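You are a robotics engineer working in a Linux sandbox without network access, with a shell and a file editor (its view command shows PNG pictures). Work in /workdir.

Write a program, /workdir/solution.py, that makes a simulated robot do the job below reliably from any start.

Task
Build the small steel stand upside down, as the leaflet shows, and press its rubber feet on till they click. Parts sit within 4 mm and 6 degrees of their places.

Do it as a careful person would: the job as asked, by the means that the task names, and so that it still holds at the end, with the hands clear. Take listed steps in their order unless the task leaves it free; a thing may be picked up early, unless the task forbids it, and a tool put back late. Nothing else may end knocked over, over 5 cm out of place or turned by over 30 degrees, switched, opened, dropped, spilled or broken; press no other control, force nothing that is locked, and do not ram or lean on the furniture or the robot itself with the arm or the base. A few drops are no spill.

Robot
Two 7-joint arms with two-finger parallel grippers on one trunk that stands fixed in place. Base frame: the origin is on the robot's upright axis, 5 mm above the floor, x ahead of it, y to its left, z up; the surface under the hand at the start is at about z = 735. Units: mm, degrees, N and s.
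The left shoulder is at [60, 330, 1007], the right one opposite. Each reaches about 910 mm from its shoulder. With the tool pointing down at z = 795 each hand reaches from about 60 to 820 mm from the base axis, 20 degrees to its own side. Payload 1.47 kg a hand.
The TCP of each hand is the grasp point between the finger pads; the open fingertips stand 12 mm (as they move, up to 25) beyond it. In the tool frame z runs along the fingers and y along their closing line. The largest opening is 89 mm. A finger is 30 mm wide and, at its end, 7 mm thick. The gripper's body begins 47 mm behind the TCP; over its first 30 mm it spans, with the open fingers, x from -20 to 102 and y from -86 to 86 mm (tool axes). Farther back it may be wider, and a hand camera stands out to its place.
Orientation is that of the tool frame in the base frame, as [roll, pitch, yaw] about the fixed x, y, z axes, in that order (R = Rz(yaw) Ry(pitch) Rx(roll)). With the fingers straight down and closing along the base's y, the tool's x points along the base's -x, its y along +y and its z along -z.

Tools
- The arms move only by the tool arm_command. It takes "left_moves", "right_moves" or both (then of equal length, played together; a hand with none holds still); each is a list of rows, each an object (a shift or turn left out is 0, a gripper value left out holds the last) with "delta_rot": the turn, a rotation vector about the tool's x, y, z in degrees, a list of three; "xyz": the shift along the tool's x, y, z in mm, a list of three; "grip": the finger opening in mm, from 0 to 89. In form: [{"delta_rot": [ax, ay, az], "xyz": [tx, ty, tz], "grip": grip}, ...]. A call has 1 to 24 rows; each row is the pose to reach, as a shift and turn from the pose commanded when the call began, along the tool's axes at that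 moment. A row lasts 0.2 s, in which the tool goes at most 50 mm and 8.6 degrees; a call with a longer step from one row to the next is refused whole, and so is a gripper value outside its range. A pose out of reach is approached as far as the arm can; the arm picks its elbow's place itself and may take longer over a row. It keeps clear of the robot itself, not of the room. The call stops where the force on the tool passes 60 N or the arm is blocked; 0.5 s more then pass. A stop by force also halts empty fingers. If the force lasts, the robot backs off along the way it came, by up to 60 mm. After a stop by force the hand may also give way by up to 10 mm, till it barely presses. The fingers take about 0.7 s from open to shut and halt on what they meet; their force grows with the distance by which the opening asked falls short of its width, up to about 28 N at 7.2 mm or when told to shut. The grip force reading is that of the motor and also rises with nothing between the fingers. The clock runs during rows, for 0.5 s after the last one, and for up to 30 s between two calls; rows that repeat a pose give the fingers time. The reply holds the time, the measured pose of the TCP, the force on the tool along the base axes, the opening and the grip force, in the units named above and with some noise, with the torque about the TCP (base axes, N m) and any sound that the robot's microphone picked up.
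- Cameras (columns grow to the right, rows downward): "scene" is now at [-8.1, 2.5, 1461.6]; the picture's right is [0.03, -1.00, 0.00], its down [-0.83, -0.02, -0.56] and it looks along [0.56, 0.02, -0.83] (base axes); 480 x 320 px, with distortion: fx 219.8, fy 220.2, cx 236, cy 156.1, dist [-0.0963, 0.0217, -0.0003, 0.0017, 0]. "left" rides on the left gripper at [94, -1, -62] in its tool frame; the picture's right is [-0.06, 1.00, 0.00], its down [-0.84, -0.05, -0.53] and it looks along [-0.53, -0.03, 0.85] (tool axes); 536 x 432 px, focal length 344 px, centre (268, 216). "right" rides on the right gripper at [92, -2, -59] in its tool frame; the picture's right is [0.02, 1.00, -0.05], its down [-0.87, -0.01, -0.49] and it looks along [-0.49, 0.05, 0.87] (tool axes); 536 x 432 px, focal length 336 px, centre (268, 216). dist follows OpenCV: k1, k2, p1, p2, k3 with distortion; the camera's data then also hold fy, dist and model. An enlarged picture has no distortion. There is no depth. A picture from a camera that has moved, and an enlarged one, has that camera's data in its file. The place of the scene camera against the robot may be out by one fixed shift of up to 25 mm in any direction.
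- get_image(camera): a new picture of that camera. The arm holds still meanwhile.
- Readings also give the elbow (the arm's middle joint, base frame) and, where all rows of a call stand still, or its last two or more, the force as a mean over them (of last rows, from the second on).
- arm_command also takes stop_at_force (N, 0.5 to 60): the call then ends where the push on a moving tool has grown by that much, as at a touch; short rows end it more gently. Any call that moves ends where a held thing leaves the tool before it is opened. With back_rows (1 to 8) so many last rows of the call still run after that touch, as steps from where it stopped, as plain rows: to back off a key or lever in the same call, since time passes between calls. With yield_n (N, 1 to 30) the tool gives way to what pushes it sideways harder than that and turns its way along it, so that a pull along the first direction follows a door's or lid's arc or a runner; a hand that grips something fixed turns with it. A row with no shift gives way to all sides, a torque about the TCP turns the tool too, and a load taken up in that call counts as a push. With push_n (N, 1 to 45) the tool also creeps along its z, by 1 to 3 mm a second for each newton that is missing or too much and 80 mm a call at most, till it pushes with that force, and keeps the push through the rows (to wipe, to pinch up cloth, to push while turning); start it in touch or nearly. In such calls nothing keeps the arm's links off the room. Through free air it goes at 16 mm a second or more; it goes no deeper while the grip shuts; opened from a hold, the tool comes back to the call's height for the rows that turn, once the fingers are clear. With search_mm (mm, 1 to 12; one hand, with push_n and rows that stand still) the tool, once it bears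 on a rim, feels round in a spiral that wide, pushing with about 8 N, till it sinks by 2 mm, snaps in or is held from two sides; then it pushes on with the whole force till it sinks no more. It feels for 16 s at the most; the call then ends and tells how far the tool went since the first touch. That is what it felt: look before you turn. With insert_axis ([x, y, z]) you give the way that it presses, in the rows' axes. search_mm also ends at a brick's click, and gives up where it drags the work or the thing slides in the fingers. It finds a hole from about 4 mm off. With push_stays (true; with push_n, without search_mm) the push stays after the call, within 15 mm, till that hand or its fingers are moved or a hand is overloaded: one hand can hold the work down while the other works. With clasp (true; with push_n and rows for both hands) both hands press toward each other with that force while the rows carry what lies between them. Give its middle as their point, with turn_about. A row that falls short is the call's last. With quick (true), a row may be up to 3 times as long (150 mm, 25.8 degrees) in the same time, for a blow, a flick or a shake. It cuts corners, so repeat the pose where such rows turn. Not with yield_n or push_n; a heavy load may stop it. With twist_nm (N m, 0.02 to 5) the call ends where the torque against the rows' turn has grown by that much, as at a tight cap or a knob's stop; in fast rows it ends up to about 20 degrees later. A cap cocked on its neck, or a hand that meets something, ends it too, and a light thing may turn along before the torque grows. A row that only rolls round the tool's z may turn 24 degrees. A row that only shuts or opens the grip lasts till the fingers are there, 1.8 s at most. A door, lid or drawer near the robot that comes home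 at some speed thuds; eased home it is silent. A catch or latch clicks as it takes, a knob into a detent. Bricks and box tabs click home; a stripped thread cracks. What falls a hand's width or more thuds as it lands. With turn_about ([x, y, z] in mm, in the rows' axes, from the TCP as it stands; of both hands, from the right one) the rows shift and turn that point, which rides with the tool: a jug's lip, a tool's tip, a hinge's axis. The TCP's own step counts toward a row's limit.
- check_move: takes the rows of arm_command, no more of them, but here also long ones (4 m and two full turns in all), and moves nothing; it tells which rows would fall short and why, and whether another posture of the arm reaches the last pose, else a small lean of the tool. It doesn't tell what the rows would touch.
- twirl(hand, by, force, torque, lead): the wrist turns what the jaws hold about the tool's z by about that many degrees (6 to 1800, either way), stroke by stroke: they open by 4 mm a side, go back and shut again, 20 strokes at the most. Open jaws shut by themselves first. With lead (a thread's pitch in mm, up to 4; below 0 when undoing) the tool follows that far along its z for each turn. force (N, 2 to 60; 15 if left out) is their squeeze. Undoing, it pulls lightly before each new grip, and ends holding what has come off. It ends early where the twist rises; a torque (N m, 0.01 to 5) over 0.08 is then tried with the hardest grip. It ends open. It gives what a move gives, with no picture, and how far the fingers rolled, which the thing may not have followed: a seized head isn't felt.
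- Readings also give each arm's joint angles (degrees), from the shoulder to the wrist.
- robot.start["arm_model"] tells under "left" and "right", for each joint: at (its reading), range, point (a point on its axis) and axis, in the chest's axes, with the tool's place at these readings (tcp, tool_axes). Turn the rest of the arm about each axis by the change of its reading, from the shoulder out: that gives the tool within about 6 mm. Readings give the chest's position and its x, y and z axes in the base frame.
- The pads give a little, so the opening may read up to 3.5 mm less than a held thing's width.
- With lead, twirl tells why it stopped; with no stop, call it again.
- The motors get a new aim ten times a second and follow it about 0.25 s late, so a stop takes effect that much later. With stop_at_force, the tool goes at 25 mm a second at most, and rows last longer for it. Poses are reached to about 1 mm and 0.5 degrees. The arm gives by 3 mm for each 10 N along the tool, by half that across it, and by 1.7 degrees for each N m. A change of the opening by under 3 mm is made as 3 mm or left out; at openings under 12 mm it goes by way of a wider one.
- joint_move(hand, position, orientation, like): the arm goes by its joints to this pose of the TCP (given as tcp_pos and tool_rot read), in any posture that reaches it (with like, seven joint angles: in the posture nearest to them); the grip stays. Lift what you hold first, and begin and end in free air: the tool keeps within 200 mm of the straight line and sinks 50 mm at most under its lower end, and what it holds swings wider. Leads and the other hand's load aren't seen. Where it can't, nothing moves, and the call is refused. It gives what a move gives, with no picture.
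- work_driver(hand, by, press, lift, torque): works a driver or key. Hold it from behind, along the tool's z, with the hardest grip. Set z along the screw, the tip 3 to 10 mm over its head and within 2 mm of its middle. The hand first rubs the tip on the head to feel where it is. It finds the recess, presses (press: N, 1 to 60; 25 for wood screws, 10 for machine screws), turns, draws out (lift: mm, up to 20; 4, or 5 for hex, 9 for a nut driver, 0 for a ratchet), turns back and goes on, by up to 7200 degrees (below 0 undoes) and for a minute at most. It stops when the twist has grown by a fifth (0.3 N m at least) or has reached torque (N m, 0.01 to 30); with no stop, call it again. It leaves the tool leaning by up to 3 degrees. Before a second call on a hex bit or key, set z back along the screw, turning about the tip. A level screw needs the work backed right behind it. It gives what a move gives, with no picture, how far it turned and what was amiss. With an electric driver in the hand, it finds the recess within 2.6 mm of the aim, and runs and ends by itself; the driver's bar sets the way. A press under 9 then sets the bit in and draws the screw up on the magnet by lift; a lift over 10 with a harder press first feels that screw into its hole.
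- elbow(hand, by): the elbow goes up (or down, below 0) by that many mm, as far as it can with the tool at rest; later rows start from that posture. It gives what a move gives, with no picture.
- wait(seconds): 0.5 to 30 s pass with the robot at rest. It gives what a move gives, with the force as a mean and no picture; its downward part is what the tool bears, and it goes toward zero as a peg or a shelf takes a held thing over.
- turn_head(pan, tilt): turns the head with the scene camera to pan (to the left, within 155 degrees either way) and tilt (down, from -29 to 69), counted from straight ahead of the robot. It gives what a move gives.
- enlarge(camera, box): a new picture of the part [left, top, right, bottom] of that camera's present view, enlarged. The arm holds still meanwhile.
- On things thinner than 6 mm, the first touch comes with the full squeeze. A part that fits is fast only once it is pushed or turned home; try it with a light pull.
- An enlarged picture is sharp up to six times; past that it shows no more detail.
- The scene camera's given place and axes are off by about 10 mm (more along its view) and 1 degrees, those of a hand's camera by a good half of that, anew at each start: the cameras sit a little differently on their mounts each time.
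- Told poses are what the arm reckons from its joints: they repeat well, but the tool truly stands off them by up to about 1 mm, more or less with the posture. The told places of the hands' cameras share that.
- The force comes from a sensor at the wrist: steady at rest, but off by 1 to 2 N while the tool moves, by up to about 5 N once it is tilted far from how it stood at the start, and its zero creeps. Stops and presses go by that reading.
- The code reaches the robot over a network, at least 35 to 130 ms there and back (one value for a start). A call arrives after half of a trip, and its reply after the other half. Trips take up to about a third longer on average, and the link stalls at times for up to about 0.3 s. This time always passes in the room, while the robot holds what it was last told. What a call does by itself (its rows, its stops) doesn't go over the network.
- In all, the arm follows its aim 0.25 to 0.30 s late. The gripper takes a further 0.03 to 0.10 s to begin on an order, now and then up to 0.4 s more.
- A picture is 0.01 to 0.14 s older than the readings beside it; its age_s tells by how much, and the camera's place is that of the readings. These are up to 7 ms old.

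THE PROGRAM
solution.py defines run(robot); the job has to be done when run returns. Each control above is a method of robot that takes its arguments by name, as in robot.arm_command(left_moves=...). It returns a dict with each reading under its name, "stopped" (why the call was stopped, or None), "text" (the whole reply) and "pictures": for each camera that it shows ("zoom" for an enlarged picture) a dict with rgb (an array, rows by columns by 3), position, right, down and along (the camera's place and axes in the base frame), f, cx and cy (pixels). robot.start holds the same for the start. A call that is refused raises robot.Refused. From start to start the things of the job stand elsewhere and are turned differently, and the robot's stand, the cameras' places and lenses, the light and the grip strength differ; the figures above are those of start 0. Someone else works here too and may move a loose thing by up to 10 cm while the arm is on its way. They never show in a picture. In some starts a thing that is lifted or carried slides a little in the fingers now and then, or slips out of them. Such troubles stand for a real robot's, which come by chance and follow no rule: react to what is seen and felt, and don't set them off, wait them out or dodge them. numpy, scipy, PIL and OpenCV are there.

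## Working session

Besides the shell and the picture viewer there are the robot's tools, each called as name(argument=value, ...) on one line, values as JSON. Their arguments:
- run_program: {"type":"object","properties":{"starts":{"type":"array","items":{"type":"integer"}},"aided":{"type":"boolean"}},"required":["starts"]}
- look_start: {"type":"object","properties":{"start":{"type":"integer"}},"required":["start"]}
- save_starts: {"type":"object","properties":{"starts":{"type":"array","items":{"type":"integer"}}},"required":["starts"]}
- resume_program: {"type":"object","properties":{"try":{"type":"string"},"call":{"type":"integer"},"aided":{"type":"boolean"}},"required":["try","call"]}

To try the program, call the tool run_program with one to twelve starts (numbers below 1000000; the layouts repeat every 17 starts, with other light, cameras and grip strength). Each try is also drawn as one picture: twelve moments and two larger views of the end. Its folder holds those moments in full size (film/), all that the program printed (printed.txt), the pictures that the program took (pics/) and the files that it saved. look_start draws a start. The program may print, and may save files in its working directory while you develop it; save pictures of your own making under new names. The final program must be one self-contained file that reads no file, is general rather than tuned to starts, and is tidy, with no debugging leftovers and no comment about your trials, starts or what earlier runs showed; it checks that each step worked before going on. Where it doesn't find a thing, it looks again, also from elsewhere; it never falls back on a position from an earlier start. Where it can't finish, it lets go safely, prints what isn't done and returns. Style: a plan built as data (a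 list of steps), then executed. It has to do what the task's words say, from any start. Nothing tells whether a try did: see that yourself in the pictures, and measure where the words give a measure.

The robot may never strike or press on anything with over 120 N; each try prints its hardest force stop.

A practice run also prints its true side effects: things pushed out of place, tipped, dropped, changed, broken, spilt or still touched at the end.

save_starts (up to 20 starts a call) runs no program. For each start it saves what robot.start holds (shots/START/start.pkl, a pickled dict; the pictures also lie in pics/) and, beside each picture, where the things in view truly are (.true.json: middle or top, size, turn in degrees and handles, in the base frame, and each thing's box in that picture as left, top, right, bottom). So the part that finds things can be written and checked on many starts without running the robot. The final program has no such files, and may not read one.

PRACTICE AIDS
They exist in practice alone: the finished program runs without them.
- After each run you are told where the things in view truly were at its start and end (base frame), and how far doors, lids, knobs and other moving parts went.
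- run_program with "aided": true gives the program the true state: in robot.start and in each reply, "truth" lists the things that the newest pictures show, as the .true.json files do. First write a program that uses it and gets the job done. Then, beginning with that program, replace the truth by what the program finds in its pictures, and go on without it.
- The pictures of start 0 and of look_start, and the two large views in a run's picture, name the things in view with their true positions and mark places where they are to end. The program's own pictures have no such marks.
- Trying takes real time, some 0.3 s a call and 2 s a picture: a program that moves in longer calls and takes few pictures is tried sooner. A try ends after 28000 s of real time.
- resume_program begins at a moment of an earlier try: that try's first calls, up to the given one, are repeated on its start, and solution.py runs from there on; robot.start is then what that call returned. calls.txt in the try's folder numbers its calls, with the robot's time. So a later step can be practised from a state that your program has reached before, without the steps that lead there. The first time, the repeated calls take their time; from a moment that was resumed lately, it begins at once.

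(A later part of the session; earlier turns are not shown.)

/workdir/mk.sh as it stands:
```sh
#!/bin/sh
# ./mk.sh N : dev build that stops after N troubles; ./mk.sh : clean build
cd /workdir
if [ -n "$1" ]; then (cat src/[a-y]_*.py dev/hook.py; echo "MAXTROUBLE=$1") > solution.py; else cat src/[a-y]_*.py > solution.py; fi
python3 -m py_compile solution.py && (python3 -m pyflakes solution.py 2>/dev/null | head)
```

```bash
cd /workdir; cat src/f_job*
```

```text
# ---------------------------------------------------------------------------- the job

# How far off a part is expected to be, as three shifts and three turns.
IN_FINGERS = [4, 1.5, 4, 0.2, 4, 0.2]
SLID = [1.5, 1.5, 4, 0.01, 0.01, 0.01]
STANDING = [2, 2, 1, 0.7, 0.7, 3]
SEATED = [2, 2, 2, 1, 1, 3]
FAINT_FIT, CLEAR_FIT, SURE_FIT = 0.28, 0.4, 0.52
OFFSETS = [(0, 0), (0, 0), (1.3, 0), (-1.3, 0), (0, 1.2), (0, -1.2), (2.6, 0), (-2.6, 0)]
HARDEST_PRESS = 51.0


class Job:
    """The steps of the job. One hand works at a time while the other waits at its own side."""

    def __init__(self, robot):
        self.hands = [Hand(robot, side) for side in ("right", "left")]
        self.hand = self.hands[1]
        self.bench, self.doubted = None, None

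    def park(self):
        self.hand.travel(shift(*(self.hand.shoulder + (350, 130 * self.hand.sign, 90))) @ tool_down(0))

    def use(self, hand):
        if hand is not self.hand:
            self.park()
            self.hand = hand
        return hand

    def change_cost(self, hand):
        return 0.4 * (hand is not self.hand)

    def room(self, part, more=()):
        return Room(self.bench, [*self.bench.bodies(part), *more], self.hands)

    # Looking

    def find_frame(self):
        """Finds the frame, and uses it to measure the kit's scale and how each camera sits on its hand."""
        for hand in self.hands:
            hand.correction = np.eye(4)
        hand, level = self.use(self.hands[0]), TABLE - BOARD[0][2]
        for x, y in (500, -50), (450, -220), (450, 120), (650, -50), (330, -50):
            choices = [(yaw, lean, (30 - lean) / 15) for yaw in range(0, 360, 20) for lean in (30, 15, 0)]
            hand.travel(hand.viewpoint(np.array([x, y, level]), 470, choices)[1])
            found = spot_frame(hand.look(), level)
            if found:
                break
        else:
            raise Trouble("the frame is nowhere to be seen")
        frame, shape, results = found[0], Shape(KIT["frame"], 4.0), []
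        for hand in self.hands:
            middle, views = frame[:3, 3] + 15 * UP, []
            ahead = heading(middle - self.use(hand).shoulder)
            for around, lean, distance in (125, 0, 350), (60, 30, 450), (0, 15, 310), (-65, -10, 370), (-130, 15, 400):
                choices = [(ahead - hand.sign * around * share, lean + more, abs(more) / 15 + 3 * (1 - share))
                           for share in (1, 0.85, 0.7, 0.5, 0.3) for more in range(-30, 31, 5)]
                hand.travel(hand.viewpoint(middle, distance, choices)[1])
                views.append(hand.look(apply(frame, corners(shape.hull) * 1.12)))
            frame, scale, hand.correction, _ = calibrate_afresh(shape, frame, views)
            pivot = hand.sight_fingers()
            frame, scale, hand.correction, support = calibrate(shape, frame, scale, views, hand.correction, pivot)
            if support < SURE_FIT:
                raise Trouble("the pictures of the frame do not agree")
            results.append([*frame[:3, 3], heading(frame[:, 0]), scale])
        *place, yaw, scale = np.mean(results, 0)
        self.bench = Bench(shift(*place) @ turn(z=yaw), scale)
        for hand in self.hands:
            hand.ceiling, hand.beyond_board = self.bench.ceiling, self.bench.beyond_board

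    def look_at(self, point, distance=400, yaws=range(0, 360, 20), leans=(30, 15, 0)):
        """Points whichever camera is handier at a point, from above unless told otherwise."""
        choices = [(yaw, lean, abs(lean - leans[0]) / 15) for yaw in yaws for lean in leans]
        options = {hand: hand.viewpoint(point, distance, choices) for hand in self.hands}
        hand = min(options, key=lambda hand: options[hand][0] + self.change_cost(hand))
        if np.isfinite(options[hand][0]):
            with contextlib.suppress(FellShort):
                self.use(hand).travel(options[hand][1])
        if self.hand.opening < WIDE_OPEN - 5:
            self.hand.grip(WIDE_OPEN)
        return self.hand

    def search(self, kinds, points, distance=400):
        """If parts of these kinds are missing, looks at the points; gives the places in doubt, likeliest first."""
        bench, doubts = self.bench, []
        if set(kinds) & set(bench.missing()):
            views = [self.look_at(point, distance).look() for point in points]
            bench.review(views)
            for fits in bench.plain_fits, bench.odd_fits, bench.high_fits:
                for kind in bench.missing():
                    doubts += bench.find(kind, views, fits)
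        return [place for _, place in sorted(doubts, key=first, reverse=True)]

    def find_parts(self, kinds):
        """Looks for the missing parts of these kinds: where a part was last lost, then ever more widely."""
        def around(point, reach):
            return [point + apply(turn(z=yaw), (reach, 0, 0)) for yaw in (60, 180, 300)]

        bench = self.bench
        sweeps = [[apply(bench.frame, (x * self.hand.sign, y, 0))
                   for k, x in enumerate(columns) for y in (rows[::-1] if k % 2 else rows)]
                  for columns, rows in ((range(-400, 401, 160), (-80, 100)), (range(-480, 481, 160), (-150, 10, 150)))]
        if bench.vacated:
            sweeps.insert(0, around(np.array([*bench.vacated[-1][:2], bench.level]), 70))
        for sweep in sweeps:
            doubts = self.search(kinds, sweep)
            for _ in range(2):
                if doubts:
                    self.search(kinds, around(doubts[0], 45), 300)
                    doubts = [place for place in doubts if norm(place - doubts[0]) > 80]

    def sight(self, part, views, leeway, close_up=None):
        """Corrects a part's pose by the views; tells whether they show it there."""
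        pose, support = best_fit(close_up or part.shape, part.pose, views, leeway, 5, self.bench.screens(part))
        coloured = part.kind != "sleeve" and colour_share(Part(part.kind, part.shape, pose), views) > 0.55
        seen = support > (FAINT_FIT if coloured and not close_up else SURE_FIT)
        if seen:
            part.pose = pose
        return seen

    def inspect(self, part):
        """A close look at a loose part and at what lies round it: is it still there, and which way up?"""
        bench = self.bench
        hand = self.look_at(part.middle, 300)
        missing = bench.missing()
        bench.review([hand.look()])
        if bench.missing() != missing or part not in bench.parts:
            self.find_parts(set(bench.missing()) - set(missing))
            raise Trouble("a part was not where it had been")
        views = [hand.look(part.outline(10)), *self.side_views(part)]
        if not self.sight(part, views, LOOSE):
            bench.forget(part)
            raise Trouble(f"the {part.kind} was not where it seemed to be")
        flipped, screens = part.pose @ part.shape.flip, bench.screens(part)
        if "rail" in part.kind:
            flipped, _ = best_fit(part.shape, flipped, views, LOOSE, 5, screens)
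        as_known, as_flipped = (evidence(part.shape, pose, views, screens) for pose in (part.pose, flipped))
        if part.kind != "sleeve" and as_flipped > as_known + 0.03 * part.upright * abs(as_known):
            part.pose = flipped
            self.sight(part, views, LOOSE)
        part.pose = levelled(part.pose, part.middle, min(5, np.degrees(3.2 / part.shape.radius)))

    def side_views(self, part):
        """Two slanting views from opposite sides; of a part that lies, they show its ends."""
        axis = part.pose[:3, 2] if abs(part.pose[2, 2]) < 0.9 else np.cross(UP, part.middle - self.hand.shoulder)
        return [self.look_at(part.middle, 340, heading(axis) + end + np.arange(-45, 46, 15), (-5, 10))
                .look(part.outline(10)) for end in (0, 180)]

    def check_seat(self, part, number):
        """Sees that a part sits in its seat: from where the hand is, else from above, else from the sides."""
        seat, views = self.bench.seat(part.kind, number), [self.hand.look(part.outline(10))]
        for more in (list, lambda: [self.look_at(part.middle, 300).look(part.outline(10))],
                     lambda: self.side_views(part)):
            views += more()
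            seen = self.sight(part, views, SEATED)
            if seen and sits(part, seat):
                part.seat = number
                return
        part.seat = None
        if not seen:
            self.bench.forget(part)
        raise Trouble(f"the {part.kind} does not sit in its seat")

    def check_load(self, target=None):
        """Measures how the held part sits in the fingers; gives the pictures.

        With a target, it looks before and after going there, to see the part against two backgrounds.
        A small part is taken not to have turned in the fingers unless that fits clearly better.
        A rail has to fit well, as its flanges alone fit anywhere along its length.
        """
        hand, part = self.hand, self.hand.load
        views = [hand.look(part.outline(16))]
        if target is not None:
            hand.go(target, 10)
            views.append(hand.look(part.outline(16)))
        fit = functools.partial(
            best_fit, HeldShape(part.shape, hand.within), part.pose, [view.carried_to(hand.pose) for view in views],
            reach=5, bodies=self.bench.screens(part), axes=hand.pose @ shift(z=PAD), thrift=0.02)
        pose, support = fit(IN_FINGERS)
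        if part.shape.radius < 50:
            slid, slid_support = fit(SLID)
            pose = slid if slid_support > support - 0.1 - 0.03 * norm(turn_of(inv(slid) @ pose)) else pose
        if support < max(CLEAR_FIT, 0.75 - 0.08 * len(part.tried) if "rail" in part.kind else 0):
            raise NotSeen(f"the {part.kind} is not seen in the fingers")
        hand.hold(part, inv(hand.pose) @ pose)
        return views

    # Handling

    def take(self, part, carry):
        """Closes the fingers on a part, after a last look at it from close by."""
        hand, stance = carry.hand, carry.pick
        part.tried.append(carry)
        part.pose = part.pose @ stance.likeness
        near = part.pose @ stance.tool @ shift(z=-APPROACH)
        hand.travel(near)
        hand.grip(stance.opening)
        hand.go(near)
        close_up = HeldShape(part.shape, inv(stance.tool)) if part.shape.radius > 50 else None
        if not self.sight(part, [hand.look(part.outline(10))], [3, 3, 0.5, 0.01, 0.01, 3], close_up):
            self.bench.forget(part)
            raise Trouble(f"the {part.kind} was no longer there")
        if hand.feel(part.pose @ stance.tool, 5, 6):
            raise Trouble(f"the fingers met something on their way to the {part.kind}")
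        hand.grip(0)
        if abs(hand.opening - carry.grasp.width) > 4 or hand.opening < 0.4 * carry.grasp.width:
            raise Trouble(f"the fingers did not close on the {part.kind}")
        x, _, z = (inv(hand.pose) @ part.pose @ stance.tool)[:3, 3]
        hand.hold(part, shift(x, 0, z) @ inv(carry.grasp.pose))
        part.seat = None

    def pick(self, part, carry):
        hand = self.use(carry.hand)
        self.take(part, carry)
        part.taken_from = part.pose
        for step in self.room(part).way_up(part, hand):
            if hand.feel(shift(*step) @ hand.pose, 5, 15):
                raise Trouble(f"the {part.kind} did not come up freely")

    def let_go(self, opening):
        hand = self.hand
        hand.load = None
        hand.grip(opening)
        hand.go(hand.pose @ shift(z=-APPROACH), 12)

    def set_down(self, spot, stance):
        hand, part, spot = self.hand, self.hand.load, spot @ stance.likeness
        hand.travel(spot @ inv(hand.within))
        with contextlib.suppress(NotSeen):
            self.check_load(shift(z=40) @ spot @ inv(hand.within))
        hand.feel(shift(z=-5) @ spot @ inv(hand.within), 3, 4)
        self.let_go(stance.opening)
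        part.pose = levelled(part.pose, part.middle, 25)

    def put_back(self):
        """Sets the held part down on a free spot, or else where it lay: flat if the grip allows, else as it hangs."""
        def straight_down(spot):
            middle, across = apply(spot, part.shape.middle), heading(spot[:, 1])
            return min((placed(tool_down(across + yaw), middle) for yaw in (90, -90)), key=hand.strain)

        hand, part = self.hand, self.hand.load
        room, grasp = self.room(part), Grasp(0, inv(hand.within), hand.opening, (0,))
        spots = [spot for spot in room.free_spots(part, stances_of(part.kind))
                 if np.isfinite(hand.strain(straight_down(spot)))] or [part.taken_from]
        options = [(spot, room.stances(part, shift(z=5) @ spot, grasp, (0,), (14, 8))[hand]) for spot in spots]
        spot, stance = min(options, key=lambda option: option[1].cost - 3 * option[0][2, 2])
        if np.isfinite(stance.cost):
            self.set_down(spot, stance)
            return
        tool = min(map(straight_down, spots), key=hand.strain)
        hand.travel(tool)
        self.put_down(tool)

    def put_down(self, tool):
        """Lowers the held part as it hangs until it touches, and lets go."""
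        self.hand.feel(tool, 5, 4)
        self.let_go(self.hand.opening + 12)

    def hand_over(self, meeting):
        """Holds the load out and has the other hand take it; gives that hand's carry to a free spot, and the spot."""
        giver, part = self.hand, self.hand.load
        taker = next(hand for hand in self.hands if hand is not giver)
        giver.travel(meeting @ inv(giver.within))
        self.check_load(meeting @ inv(giver.within))
        bodies = [*self.bench.bodies(part), (hand_boxes(giver.opening), giver.pose)]
        _, carry, spot = Room(self.bench, bodies, [taker]).way_out(part)
        if not carry.hand:
            raise Trouble(f"the other hand can't take the {part.kind}")
        try:
            self.take(part, carry)
        finally:
            holder, self.hand = (taker, giver) if taker.load else (giver, taker)
            self.let_go(carry.pick.opening)
            self.use(holder)
        return carry, spot

    def move_aside(self, part, carry, spot):
        self.pick(part, carry)
        if spot[2, 3] > self.bench.level + TALLEST:
            carry, spot = self.hand_over(spot @ carry.place.likeness)
        self.set_down(spot, carry.place)
        part.tried.pop()

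    def pairs(self, kind):
        """Shares the free seats among the loose parts so that the arm that is near a part can reach its seat."""
        bench = self.bench
        parts, free = bench.loose(kind), bench.free_seats(kind)
        costs = np.zeros((len(parts), len(free)))
        for (i, part), (j, number) in itertools.product(enumerate(parts), enumerate(free)):
            shoulder = min((hand.shoulder for hand in self.hands), key=lambda point: norm(point - part.middle))
            seat = bench.seat(kind, number)[:3, 3]
            costs[i, j] = norm(seat - shoulder) ** 2 + 0.2 * norm(seat - part.middle) ** 2
        return [(parts[i], free[j]) for i, j in zip(*linear_sum_assignment(costs))]

    def make_room(self):
        """Moves aside the parts that the growing stand would put out of the hands' reach."""
        bench, stand = self.bench, []
        for kind, seats in SEATS.items():
            for part, number in self.pairs(kind) if stand else ():
                seat = bench.seat(kind, number)
                now, later = (self.room(part, more).carry(part, part.pose, seat).cost for more in ((), stand))
                if later > now + 1.3:
                    self.inspect(part)
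                    cost, carry, spot = self.room(part).detour(part, seat, self.room(part, stand))
                    if cost < later:
                        self.move_aside(part, carry, spot)
            stand += [(bench.shapes[kind].boxes, bench.seat(kind, number)) for number in range(len(seats))]

    def free(self, part):
        """Moves aside a part that is hemmed in, after what hems it in: its neighbours, or the stand's upper parts."""
        bench, own = self.bench, Solids([part.hull])
        while True:
            close = [other for other in bench.loose() if other is not part and own.gaps(Solids([other.hull]))[0] < 13]
            fitted = [kind for kind in SEATS if bench.seated(kind)]
            if fitted and bench.beyond_stand(part.middle) < 80:
                close += sorted(bench.seated(fitted[-1]).values(), key=lambda other: norm(other.middle - part.middle))
            for each in [part, *close]:
                _, carry, spot = self.room(each).way_out(each)
                if carry.hand:
                    self.move_aside(each, carry, spot)
                    break
            else:
                raise Trouble(f"there is no way to grasp the {part.kind}")
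            if each is part:
                return

    def fit(self, kind, count):
        """Brings the number of fitted parts of this kind up to count; parts that were taken off go back first."""
        wanted = {each: len(SEATS[each]) for each in itertools.takewhile(kind.__ne__, SEATS)} | {kind: count}
        detours = 0
        while lacking := [each for each in wanted if len(self.bench.seated(each)) < wanted[each]]:
            detours = 0 if self.advance(lacking[0], 3 + 2 * detours) else detours + 1
            if detours > 4:
                raise Trouble(f"the {lacking[0]} could not be laid ready")

    def rank(self, carry, part):
        """Parts in the stand go first, then those that it is about to hem in, then the easiest."""
        urgency = np.interp(self.bench.beyond_stand(part.middle), (20, 40, 110), (30, 6, 0))
        return min(carry.cost, 20) + self.change_cost(carry.hand) - urgency

    def advance(self, kind, bearable):
        """Fits the next loose part of a kind or, if that is too awkward, lays it ready; tells whether it is fitted."""
        bench = self.bench
        self.find_parts([kind])
        options = [(self.room(part).carry(part, part.pose, bench.seat(kind, number)), part, number)
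                   for part, number in self.pairs(kind)]
        if not options:
            raise Trouble(f"no loose {kind} is to be found")
        _, part, number = min(options, key=lambda option: self.rank(*option[:2]))
        self.inspect(part)
        seat, room = bench.seat(kind, number), self.room(part)
        carry = room.carry(part, part.pose, seat)
        if carry.cost > bearable:
            cost, *way = room.detour(part, seat, room)
            if cost < carry.cost + 1:
                self.move_aside(part, *way)
                return False
        if not carry.hand:
            self.free(part)
            return False
        seat = seat @ carry.place.likeness
        clear = bench.beyond_stand(part.middle) > 30
        views = self.leg_views(self.use(carry.hand), part, seat, seat @ carry.grasp.pose) if clear else []
        self.pick(part, carry)
        self.insert(part, number, carry.place, views)
        return True

    def leg_views(self, hand, part, seat, tool):
        """Pictures from two sides of each leg that the part goes on, with the hand turned as it will be then."""
        views = []
        for hole, side in itertools.product(apply(seat, part.holes), () if part.kind == "leg" else SIGNS):
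            top = np.array([*hole[:2], self.bench.level + LEG_TOP * self.bench.scale])
            with contextlib.suppress(FellShort):
                hand.travel(hand.peek(top, side, tool))
            views.append(hand.look(top + corners(np.array([block(20, 20, -20, 5)]))))
        return views

    def find_mouths(self, seat, holes, views):
        """The poses of the sockets' mouths or legs' tops that go with the held part's holes."""
        bench, load = self.bench, self.hand.load
        if load.kind == "leg":
            mouth = placed(bench.frame, np.array([*seat[:2, 3], bench.level + SOCKET_TOP * bench.scale]))
            if not views:
                return [mouth]
            bodies = [part.body for part in bench.parts if part is not load]
            frame, support = best_fit(bench.shapes["frame"], bench.frame, views, [2, 2, 1, 0.1, 0.1, 0.3], 3.5,
                                      bodies, mouth)
            if support < CLEAR_FIT:
                raise Trouble("the socket is not to be seen")
            return [frame @ inv(bench.frame) @ mouth]
        mouths = []
        for hole in apply(seat, holes):
            leg = min(bench.seated("leg").values(), key=lambda leg: norm(leg.middle - hole))
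            top = shift(z=leg.shape.size[2])
            pose, support = best_fit(bench.leg_end, leg.pose, views, STANDING, 3.5, bench.screens(leg, load),
                                     leg.pose @ top)
            if support < CLEAR_FIT:
                self.doubted = leg
                raise Trouble("the end of a leg is not to be seen")
            leg.pose = pose
            mouths.append(pose @ top)
        return mouths

    def insert(self, part, number, stance, views):
        """Puts the held part in its seat, lets go and sees that it sits."""
        hand, seat = self.hand, self.bench.seat(part.kind, number) @ stance.likeness
        hand.sounds.clear()
        self.lower(part, seat, views)
        self.let_go(stance.opening)
        part.pose = seat
        self.check_seat(part, number)
        part.clicked = hand.heard_click()

    def lower(self, part, seat, views):
        """Takes the held part to its seat and puts it in; where it sticks, it looks again and tries a little aside."""
        hand, holes = self.hand, part.holes
        for tries, offset in enumerate(OFFSETS):
            if tries or not views:
                views = self.leg_views(hand, part, seat, seat @ inv(hand.within))
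            hand.travel(seat @ inv(hand.within))
            entering = entries(seat, holes, self.find_mouths(seat, holes, views))[0] @ inv(hand.within)
            with contextlib.suppress(FellShort):
                hand.go(shift(z=30) @ entering, 15)
            views = (views or [hand.look()]) + self.check_load(shift(z=14) @ entering)
            mouths = self.find_mouths(seat, holes, views)
            poses = [entry @ shift(*offset) for entry in entries(seat, holes, mouths)]
            end = shift(z=seat[2, 3] - poses[-1][2, 3]) @ poses[-1]
            if self.room(part).touches(end @ inv(hand.within), round(hand.opening)):
                raise Trouble(f"the {part.kind} has slid too far in the fingers")
            if self.thread(poses) and self.slide_home(end):
                return
            if hand.feel(shift(z=poses[-1][2, 3] + 14 - part.pose[2, 3]) @ hand.pose, 5, 25):
                break
        raise Trouble(f"the {part.kind} would not go on")

    def thread(self, poses):
        """Lowers the held part's holes past the mouths, one after the other; tells whether it went."""
        hand, part = self.hand, self.hand.load
        rubbing = {"foot": 6, "sleeve": 4}.get(part.kind, 2)
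        for pose in poses:
            tool = pose @ inv(hand.within)
            hand.line_up(shift(z=3.5) @ tool, apply(hand.within, part.holes))
            free = hand.force[2]
            if hand.feel(shift(z=-5) @ tool, 2, rubbing + 3) or hand.force[2] - free > rubbing:
                return False
        self.check_load()
        return apply(part.pose, part.holes)[:, 2].max() < poses[-1][2, 3] - 2

    def slide_home(self, end):
        """Lowers the threaded part until it bears; tells whether it got far enough to be let go."""
        hand, part = self.hand, self.hand.load
        if not hand.feel(shift(z=5) @ end @ inv(hand.within), 5, 12):
            hand.feel(shift(z=-1.5) @ end @ inv(hand.within), 2, 6)
        return part.pose[2, 3] - end[2, 3] < {"foot": 6, "sleeve": 25}.get(part.kind, 4)

    def press(self, number):
        """Presses a foot home with the shut fingertips, a little harder each time, until it clicks."""
        self.fit("foot", len(SEATS["foot"]))
        foot = self.bench.seated("foot")[number]
        if foot.clicked:
            return
        top, room = apply(foot.pose, (0, 0, foot.shape.size[2])), self.room(foot)
        options = []
        for hand, yaw, lean in itertools.product(self.hands, range(0, 360, 30), (0, -8, 8, -16, 16)):
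            tool = shift(*top) @ tool_down(yaw, lean) @ shift(x=15 * np.sign(lean), z=-fingertip(0))
            cost = hand.strain(tool) + room.crowding(tool, 0) + abs(lean) / 6 + self.change_cost(hand) / 2
            options.append((cost + 0.7 * foot.pressed_by.count(hand), hand, tool))
        _, hand, tool = min(options, key=first)
        foot.pressed_by.append(hand)
        self.use(hand).travel(tool)
        hand.grip(0)
        hand.go(shift(z=10) @ tool, 15)
        hand.sounds.clear()
        free = hand.force[2]
        for _ in range(14 if hand.feel(shift(z=-10) @ tool, 3, 6) else 0):
            lacking = HARDEST_PRESS - (hand.force[2] - free)
            if hand.heard_click() or lacking < 2:
                break
            if hand.follow(hand.path(shift(z=hand.pose[2, 3] - tool[2, 3] - min(3.0, lacking / 6)) @ tool, 2)):
                break
        hand.command([{"xyz": (hand.pose[2, :3] * up).tolist()} for up in range(8, 49, 8)])
        foot.clicked = hand.heard_click()
        if not foot.clicked:
            self.check_seat(foot, number)
            raise Trouble("the foot did not click")

    def recover(self):
        """Frees the hand after a mishap: what it still holds is set down, what it has lost is looked for."""
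        hand, part = self.hand, self.hand.load
        hand.command([{}] * 3)
        if part and hand.opening < 1:
            hand.load = None
            self.bench.forget(part)
        if hand.load:
            hand.feel(shift(z=min(hand.lifted(hand.pose)[2, 3] - hand.pose[2, 3], 70)) @ hand.pose, 5, 20)
            with contextlib.suppress(FellShort):
                self.put_back()
        if hand.load:
            self.put_down(shift(z=self.bench.level - hand.pose[2, 3]) @ hand.pose)
        elif hand.squeezing:
            hand.grip(hand.opening + 12)
        hand.rise()
        leg, self.doubted = self.doubted, None
        if leg:
            self.check_seat(leg, leg.seat)

    def withdraw(self):
        self.recover()
        self.park()


def entries(seat, holes, mouths):
    """For each hole, the part's pose as that hole reaches its mouth; a rail goes on one end first."""
    if len(holes) == 1:
        yaw = (heading(mouths[0][:, 0]) - heading(seat[:, 0]) + 45) % 90 - 45
        return [placed(turn(z=yaw) @ seat, mouths[0][:3, 3])]
    near, far = (mouth[:3, 3] for mouth in mouths)
    level = turn(z=heading(near - far))
    dip = turn(y=np.degrees(8.5 / norm(near - far)))
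    return [shift(*near) @ level @ dip @ shift(*-holes[0]), shift(*far) @ level @ shift(*-holes[1])]


def sits(part, seat):
    """Whether a part is within 4 mm and 6 degrees of a seat; a foot stands a little higher until it is pressed."""
    off = norm(part.middle - apply(seat, part.shape.middle) - 1.5 * UP * (part.kind == "foot"))
    return off < 4 and min(norm(turn_of(inv(seat @ each) @ part.pose)) for each in part.likenesses) < 6


def fitting(kind):
    return [(f"fit {kind} {count}", Job.fit, kind, count) for count in range(1, len(SEATS[kind]) + 1)]


TRIES = 12
PLAN = [
    ("find the frame", Job.find_frame),
    ("find the parts", Job.find_parts, list(SEATS)),
    ("make room for the stand", Job.make_room),
    *fitting("leg"),
    ("make room for the rails", Job.make_room),
    *fitting("long rail"),
    *fitting("short rail"),
    *fitting("sleeve"),
    *fitting("foot"),
    *[(f"press foot {n + 1} till it clicks", Job.press, n) for n in range(len(SEATS["foot"]))],
    ("take the hands away", Job.withdraw),
]


def attempt(job, refusal, name, step, *arguments):
    """Carries out one step of the plan, trying again after a mishap; tells whether it is done."""
    for tries in range(TRIES):
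        try:
            if tries:
                job.recover()
            step(job, *arguments)
            return True
        except (Trouble, refusal) as trouble:
            print(f"{name}: {trouble}")
    return False


def run(robot):
    job = Job(robot)
    for done, step in enumerate(PLAN):
        if not attempt(job, robot.Refused, *step):
            attempt(job, robot.Refused, "let go", Job.withdraw)
            print("Not done:", "; ".join(name for name, *_ in PLAN[done:]))
            return
    print("The stand is built and its feet are pressed on.")
```

```bash
cd /workdir; cat src/c_bench*; cat dev/hook.py
```

```text
# ---------------------------------------------------------------------------- the bench

TALLEST = 265.0
FLAT = [4, 4, 2, 0.7, 0.7, 5]
LOOSE = [4, 4, 3, 6, 6, 6]


class Part:
    """One part of the kit; its likenesses are the turns that leave it looking the same."""

    def __init__(self, kind, shape, pose):
        self.kind, self.shape, self.pose = kind, shape, pose
        self.seat, self.taken_from, self.clicked = None, pose, False
        self.tried, self.pressed_by = [], []
        turns = [turn(z=yaw) for yaw in range(0, 360, 180 if "rail" in kind else 90)]
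        self.likenesses = turns + [shape.flip @ each for each in turns if kind == "sleeve"]

    @property
    def middle(self):
        return apply(self.pose, self.shape.middle)

    @property
    def body(self):
        return self.shape.boxes, self.pose

    @property
    def hull(self):
        return self.shape.hull, self.pose

    @property
    def holes(self):
        """The points of its underside that go over a leg or, of a leg, into a socket."""
        reach = (self.shape.size[0] - self.shape.size[1]) / 2
        return np.array([(x, 0, 0) for x in ((reach, -reach) if reach else (0,))])

    @property
    def upright(self):
        return angle(self.pose[:3, 2], UP) < 4

    def may_bear(self, kind):
        """Whether a fallen part of that kind may come to lie on this one, and be told from it."""
        contrasting = self.shape.radius > 50 and COLOUR[kind] != COLOUR[self.kind]
        return kind != self.kind and (self.seat is not None or contrasting)

    def outline(self, margin):
        return apply(self.pose, corners(self.shape.hull + [[-margin], [margin]]))


def colour_share(part, views, covered=None):
    """How much of the part's outline has its colour in the views, leaving out the pixels that are covered."""
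    covered = covered or [view.silhouette([view.fingers]) for view in views]
    masks = [view.silhouette([part.body]) & ~mask for view, mask in zip(views, covered)]
    likeness = np.concatenate([view.colours[COLOUR[part.kind]][mask] for view, mask in zip(views, masks)])
    return likeness.sum() / (len(likeness) + 100)


class Bench:
    """What is known of the board, the frame on it and the parts."""

    CELL = 3.0

    def __init__(self, frame, scale):
        self.frame, self.scale, self.level = frame, scale, frame[2, 3]
        self.shapes = {kind: Shape(np.array(boxes) * scale, 2.5 if kind in ("sleeve", "foot") else 4.0)
                       for kind, boxes in KIT.items()}
        self.leg_end = Shape(self.shapes["leg"].boxes, 1.5, above=self.shapes["leg"].size[2] - 12)
        self.board = np.array([BOARD]) * scale
        self.fixtures = [(np.array(boxes) * scale, frame) for boxes in (KIT["frame"], HOLDERS, CHOCKS)]
        self.parts, self.vacated = [], []
        x, y = np.meshgrid(np.arange(-660, 661, self.CELL), np.arange(-390, 391, self.CELL), indexing="ij")
        self.grid = apply(frame, np.stack([x, y, 0 * x], -1))

    def seat(self, kind, number):
        *place, yaw = SEATS[kind][number]
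        return self.frame @ shift(*np.array(place) * self.scale) @ turn(z=yaw)

    def loose(self, kind=None):
        return [part for part in self.parts if part.seat is None and kind in (None, part.kind)]

    def seated(self, kind):
        return {part.seat: part for part in self.parts if part.kind == kind and part.seat is not None}

    def free_seats(self, kind):
        return [number for number in range(len(SEATS[kind])) if number not in self.seated(kind)]

    def missing(self):
        return [kind for kind in COLOUR if sum(part.kind == kind for part in self.parts) < len(SEATS[kind])]

    def forget(self, part):
        self.parts = [each for each in self.parts if each is not part]
        self.vacated.append(part.middle)

    def bodies(self, *without):
        return self.fixtures + [part.body for part in self.parts if part not in without]

    def screens(self, *without):
        return self.bodies(*without) + [(self.board - (0, 0, 1.5), self.frame)]

    def beyond_board(self, points):
        """How far points lie outside the board's ends and outside its sides."""
        return abs(apply(inv(self.frame), points)[..., :2]) - self.board[0, 1, :2]

    def beyond_stand(self, points):
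        """How far points lie outside the rectangle of the legs."""
        return (abs(apply(inv(self.frame), points)[..., :2]) - SPAN * self.scale).max(-1)

    def past_board(self, points):
        """How far points reach out over the board's far side or its ends, where other things stand."""
        x, y, _ = apply(inv(self.frame), points).T
        return np.maximum(abs(x) - self.board[0, 1, 0] - 30, y - self.board[0, 1, 1]).T

    def ceiling(self, points):
        """The heights above which nothing is in the way."""
        return self.level + np.interp(self.past_board(points), (-25, 10), (LEG_TOP * self.scale + 45, TALLEST))

    def unlikely(self, points):
        """A handicap for finds that lie far from the board, or in mid-air."""
        afloat = (points[..., 2] > self.level + 50) & (self.beyond_stand(points) > 25)
        return np.clip(self.beyond_board(points).max(-1) - 70, 0, None) / 500 + afloat

    def ground(self, points):
        """The height of the board or the table under the points."""
        return self.level + self.board[0, 0, 2] * (self.beyond_board(points).max(-1) > -2)

    def relief(self, floor):
        """Like ground, but with the fixtures, the loose parts and the stand up to that floor on it."""
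        heights = self.ground(self.grid)
        bearing = [part.body for part in self.parts if part.seat is None or part.outline(0)[..., 2].max() < floor + 15]

        def cells(points):
            index = (points - self.grid[0, 0]) @ self.frame[:3, :2] / self.CELL
            return np.clip(index.round().astype(np.int32), 0, np.array(heights.shape, np.int32) - 1)

        for boxes, pose in self.fixtures + bearing:
            for points in apply(pose, corners(boxes)):
                outline = cv2.convexHull(cells(points)[:, [1, 0]])
                under = cv2.fillConvexPoly(np.zeros(heights.shape, np.uint8), outline, 1)
                heights = np.maximum(heights, under * points[:, 2].max())
        return lambda points: heights[tuple(cells(points).T)].T

    @staticmethod
    def rested(shape, orientation, places, ground):
        """Where the shape's middle comes to lie when it is lowered at each of the places."""
        edge = apply(orientation, shape.points[::3] - shape.middle)
        height = (ground(places[:, None] + edge) - edge[:, 2]).max(1)
        return np.column_stack([places[:, :2], height])

    def patches(self, kind, views, covered, height):
        """Spots where a part may lie at that height over the board, best first, as (merit, place, yaw, stance).

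        Most parts are told by their colour; sleeves mirror the board, and are told by their outline.
        """
        shape, floor, spots = self.shapes[kind], self.grid + height * UP, []
        for stance in stances_of(kind):
            size = abs(stance[:3, :3] @ shape.size)
            plane = floor + UP * max(size[2] / 2 - 4, size[2] - 8 - size[2] / 10)
            total, count = np.zeros(plane.shape[:2]), np.full(plane.shape[:2], 0.3)
            for view, mask in zip(views, covered):
                cue = view.colours[COLOUR[kind]]
                if kind == "sleeve":
                    cue = view.rectangles(size[:2] / view.pixel_size(view.on_plane(view.centre, plane[0, 0, 2])), mask)
                pixels = view.project(plane)
                seen = view.covers(pixels) * sample((~mask).astype(np.float32), pixels)
                total += seen * sample(cue, pixels)
                count += seen
            cells = int((norm(size[:2]) / 2 + 15) / self.CELL)
            around = np.mgrid[-cells:cells + 1, -cells:cells + 1].transpose(1, 2, 0) * self.CELL
            yaws, merits = np.arange(0, 180, 3 if size[0] > 100 else 30), []
            for yaw in yaws:
                outside = (abs(around @ turn(z=yaw)[:2, :2]) - size[:2] / 2).max(-1)
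                inside, beside = outside < 0, (outside > 4) & (outside < 12)
                merits.append(cv2.filter2D((total / count).astype(np.float32), -1,
                                           inside / inside.sum() - 0.8 * beside / beside.sum()))
            merit, best_yaw = np.max(merits, 0), yaws[np.argmax(merits, 0)]
            merit -= self.unlikely(floor).astype(np.float32)
            peaks = (merit > 0.25) & (merit >= cv2.dilate(merit, np.ones((11, 11), np.uint8)))
            spots += [(m, place, yaw + heading(self.frame[:, 0]), stance)
                      for m, place, yaw in zip(merit[peaks], floor[peaks], best_yaw[peaks])]
        return sorted(spots, key=lambda spot: -spot[0])

    def match(self, kind, views, covered, place, yaw, stance):
        """The best fit of a part that rests near a spot, flat or tipped over the board's edge."""
        shape = self.shapes[kind]
        length, width, _ = abs(stance[:3, :3] @ shape.size)
        yaws = yaw + (np.arange(-3, 4, 1.5) if length > 100 else np.arange(0, 90 if length == width else 180, 9))
        beyond = self.beyond_board(place)
        tilts = [0]
        if abs(beyond.max()) < 0.6 * length:
            tilts += [5, 10, 20, 30] if length > 100 else [20, 38]
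        outward = self.frame[:3, beyond.argmax()]
        hinge = np.cross(UP, outward) * np.sign(outward @ (place - self.frame[:3, 3]))
        turns = np.array([turn(*hinge * tilt) @ turn(z=each) @ stance for tilt in tilts for each in yaws])
        places = place + np.mgrid[-12:13:3, -12:13:3, 0:1].reshape(3, -1).T
        flat = len(tilts) == 1 and (kind != "leg" or length == width)
        return self.settle(kind, views, covered, turns, places, self.ground, FLAT if flat else LOOSE)

    def match_propped(self, kind, views, covered, place, yaw, stance):
        """The best fit of a part that lies anyhow near a spot, propped on other things."""
        shape, ground = self.shapes[kind], self.relief(place[2])
        if abs(stance[:3, :3] @ shape.size)[0] > 100:
            yaws, pitches, along = yaw + np.arange(-4, 5, 2), range(-36, 37, 4), 30
        else:
            yaws, pitches, along = yaw + np.arange(0, 180, 10), range(-40, 41, 20), 15
        places = place + apply(turn(z=yaw), np.mgrid[-along:along + 1:3, -15:16:3, 0:1].reshape(3, -1).T)
        fits = []
        for roll in np.arange(0, 360, 22.5) if "rail" in kind else range(-30, 46, 15):
            turns = [turn(z=each) @ turn(y=pitch) @ turn(x=roll) @ stance for each in yaws for pitch in pitches]
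            fits.append(self.settle(kind, views, covered, np.array(turns), places, ground, LOOSE))
        return max(fits, key=second)

    def settle(self, kind, views, covered, turns, places, ground, leeway):
        """Tries a part at rest in each turn at each place; gives the best pose, refined, and its support."""
        shape, place = self.shapes[kind], places.mean(0)
        middles = np.array([self.rested(shape, each, places, ground) for each in turns])
        near = [k for k, view in enumerate(views)
                if view.covers(view.project(place), -shape.radius / view.pixel_size(place))]
        views, covered = [views[k] for k in near], [covered[k] for k in near]
        pose = scan(shape, turns, middles, views, covered, 3.0)
        ways_round = [pose, pose @ shape.flip] if abs(pose[2, 2]) < 0.7 else [pose]
        return max((refine(shape, each, views, leeway, 3.5, self.screens()) for each in ways_round), key=second)

    def plain_fits(self, kind, views, covered):
        """Parts that may rest on the board or the table, as (merit, pose, support)."""
        for merit, *spot in self.patches(kind, views, covered, 0)[:30]:
            yield merit, *self.match(kind, views, covered, *spot)

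    def odd_fits(self, kind, views, covered):
        """Like plain_fits, for parts that are propped on other things."""
        for merit, *spot in self.patches(kind, views, covered, 0)[:8]:
            pose, support = self.match_propped(kind, views, covered, *spot)
            yield merit, *max(self.match(kind, views, covered, *spot), (pose, support - 0.08), key=second)

    def high_fits(self, kind, views, covered):
        """Like plain_fits, for parts that have fallen into a seat or onto the stand."""
        for number in self.free_seats(kind):
            yield 0.4, *refine(self.shapes[kind], self.seat(kind, number), views, LOOSE, 3.5, self.screens())
        for bearer, height in ("long rail", RAIL_TOP), ("leg", LEG_TOP):
            for merit, *spot in self.patches(kind, views, covered, height * self.scale)[:2 * bool(self.seated(bearer))]:
                yield merit, *self.match_propped(kind, views, covered, *spot)

    def find(self, kind, views, fits):
        """Takes note of the new parts of this kind that the views show; gives the places that remain in doubt."""
        known = [part for part in self.parts if fits == self.plain_fits or not part.may_bear(kind)]
        covered = [view.silhouette([*self.fixtures, *(part.body for part in known), view.fingers], 2) for view in views]
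        finds, doubts = [], []
        for merit, pose, support in fits(kind, views, covered):
            part = Part(kind, self.shapes[kind], pose)
            support -= 0.1 * sum(norm(place - part.middle) < 10 for place in self.vacated[-3:])
            if colour_share(part, views, covered) > 0.55:
                clear = support > (0.33 if fits == self.odd_fits else 0.45) and support + merit > 0.85
                (finds if clear else doubts).append((support + merit / 2, part))
        for _, part in sorted(finds, key=first, reverse=True):
            others = Solids(self.fixtures[:1] + [other.hull for other in known])
            if kind in self.missing() and Solids([part.hull]).gaps(others)[0] > -7:
                self.parts.append(part)
                known.append(part)
        return [(score, part.middle) for score, part in doubts]

    def review(self, views):
        """Forgets the loose parts that the views show to be gone."""
        for part in self.loose():
            edge, screens = apply(part.pose, part.shape.sketch[0]), self.screens(part)
            showing = [view for view in views if view.sees(edge, screens).mean() > 0.7]
            if showing and refine(part.shape, part.pose, showing, FLAT, 3.5, screens)[1] < 0.25:
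                self.forget(part)

# ---- dev hooks
import pickle, time, traceback, builtins
np.set_printoptions(precision=2, suppress=True, linewidth=200)
LOG=[]; TAG=['']; TRACE=open('trace.txt','w'); FITS=[]; CALLS=[0]; JOB=[]; T0=time.time(); TROUBLES=[0]
def trace(*a): builtins.print(*a,file=TRACE,flush=True)
def print(*a):
    trace('!!',*a); builtins.print(' '.join(map(str,a))[:130]); TROUBLES[0]+=1
    if TROUBLES[0]>MAXTROUBLE: raise SystemError('too many troubles')
def pp(T): return f"{T[:3,3].round(1)} z{T[:3,2].round(3)} yaw {heading(T[:,0]):.1f}"
_vinit=View.__init__
def _v(self,picture,correction,fingers=None,load=()):
    _vinit(self,picture,correction,fingers,load); self.n=len(LOG); CALLS[0]+=fingers is not None
    LOG.append(dict(picture=dict(picture,rgb=None),correction=correction,fingers=fingers,load=load,tag=TAG[-1])); trace('    pic',self.n,'f',picture['f'])
View.__init__=_v
_read=Hand.read
def _r(self,reply):
    _read(self,reply); w,tw,b,r=self.posture(self.pose); CALLS[0]+=reply['t']>0
    trace(f"    {self.side[0]} #{CALLS[0]} t={reply['t']}",self.pose[:3,3],'tilt',swing(self.pose)[0][:2].round(1),'yaw',round(swing(self.pose)[1],1),'q',np.round(reply[self.side+'_joint angles']).astype(int),f'd{norm(w-self.shoulder):.0f} ey{self.elbow[1]:.0f}','F',self.force,'o',self.opening,[l[:90] for l in reply['text'].splitlines() if not l.startswith(('left','right','chest','head','t:','stops so','hardest'))] or '')
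Hand.read=_r
def wrap(cls,name,show=lambda *a:'',after=None):
    f=getattr(cls,name)
    def g(self,*a,**k):
        TAG.append(name); trace('>',name,show(self,*a),f'(real {time.time()-T0:.0f})')
        try: out=f(self,*a,**k)
        except Trouble as e: trace('< trouble',name,e); raise
        finally: TAG.pop()
        if after: trace('<',name,after(self,out,*a))
        return out
    setattr(cls,name,g)
    for i,s in enumerate(PLAN):
        if s[1] is f: PLAN[i]=(s[0],g,*s[2:])
def sc(c): return f"cost {c.cost:.1f} {c.hand.side} w{c.grasp.width:.0f} lean {heading([-c.grasp.pose[2,2],c.grasp.pose[0,2]]):.0f} {c.grasp.pose[:3,3].round()} open {c.pick.opening}/{c.place.opening}"
wrap(Job,'__init__',after=lambda j,o,*a:JOB.append(j))
wrap(Job,'find_frame',after=lambda j,o:f"{pp(j.bench.frame)} s {j.bench.scale:.4f} "+' '.join(f"{h.correction[:3,3]}{turn_of(h.correction)}" for h in j.hands))
wrap(Job,'fit',lambda j,*a:a)
wrap(Job,'make_room');wrap(Job,'free');wrap(Job,'recover');wrap(Job,'press',lambda j,n:n);wrap(Job,'set_down',lambda j,s,*a:pp(s))
wrap(Job,'inspect',lambda j,p:f"{p.kind} {p.middle}",lambda j,o,p:f"{p.middle} {pp(p.pose)}")
wrap(Job,'pick',lambda j,p,c:f"{p.kind} {sc(c)}")
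wrap(Job,'insert',lambda j,p,n,s,v:f"{p.kind} {n}",lambda j,o,p,n,s,v:f"{p.kind} {n} off {p.middle-apply(j.bench.seat(p.kind,n),p.shape.middle)} tilt {angle(p.pose[:3,2],UP):.1f}")
wrap(Job,'thread',after=lambda j,o,*a:f"{j.hand.load.kind} {o}")
wrap(Job,'find_mouths',after=lambda j,o,seat,holes,v:' '.join(f"{m[:3,3]-h}" for m,h in zip(o,apply(seat,holes))))
wrap(Hand,'line_up',after=lambda h,o,t,p:(apply(h.pose,p)-apply(t,p)).round(2).tolist())
wrap(Hand,'feel',after=lambda h,o,t,*a:f"{o} {h.pose[:3,3]-t[:3,3]} {turn_of(h.pose@inv(t))}")
wrap(Bench,'find',lambda b,k,v,pr:(FITS.append(dict(find=k,views=[x.n for x in v],parts=[(p.kind,p.pose,p.seat) for p in b.parts])),k,len(FITS)-1)[1:],lambda b,o,k,v,pr:f'{k} {pr.__name__} '+' '.join(f"{p.middle.round()}t{angle(p.pose[:3,2],UP):.0f}" for p in b.loose(k)))
wrap(Room,'way_up',after=lambda r,o,*a:o)
wrap(Bench,'forget',lambda b,p:f"{p.kind} {p.middle}")
_bf=best_fit
def best_fit(shape,pose,views,leeway,reach,bodies=(),axes=None,**k):
    out=_bf(shape,pose,views,leeway,reach,bodies,axes,**k);A=shift(*apply(pose,shape.middle)) if axes is None else axes;d=inv(A)@out[0]@inv(pose)@A
    kind='tips' if JOB[0].bench is None else ([k for k,s in JOB[0].bench.shapes.items() if shape is not JOB[0].bench.leg_end and np.array_equal(s.boxes,shape.boxes)]+['leg_end'])[0]
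    FITS.append(dict(kind=kind,pose=pose,views=[v.n for v in views],leeway=leeway,reach=reach,bodies=bodies,axes=axes,out=out,tag=TAG[-1],held=isinstance(shape,HeldShape)))
    trace(f'  FIT {len(FITS)-1} {TAG[-1]} {kind} sup {out[1]:.2f} d',d[:3,3],turn_of(d),'pics',FITS[-1]['views']);return out
_run=run
def run(robot):
    try: _run(robot)
    except SystemError: pass
    except Exception: trace(traceback.format_exc()); builtins.print(traceback.format_exc()[-400:])
    finally:
        b=JOB[0].bench;pickle.dump(dict(log=LOG,fits=FITS,F=b and b.frame,s=b and b.scale),open('log.pkl','wb'))
```

```bash
cd /workdir; cp solution.py dev/solution_038.py; rm -rf dev/src_v8; cp -r src dev/src_v8; ./mk.sh 14; ls runs/038_start153 | head; ls runs/038_start153/pics | wc -l
```

```text
calls.txt
film
film.png
pics
printed.txt
solution.py
246
```

```bash
cd /workdir; tail -2 solution.py; ls dev/src_v8; cat runs/038_start153/calls.txt | wc -l
```

```text
        b=JOB[0].bench;pickle.dump(dict(log=LOG,fits=FITS,F=b and b.frame,s=b and b.scale),open('log.pkl','wb'))
MAXTROUBLE=14
a_geometry.py
b_view.py
c_bench.py
d_hand.py
e_plan.py
f_job.py
354
```

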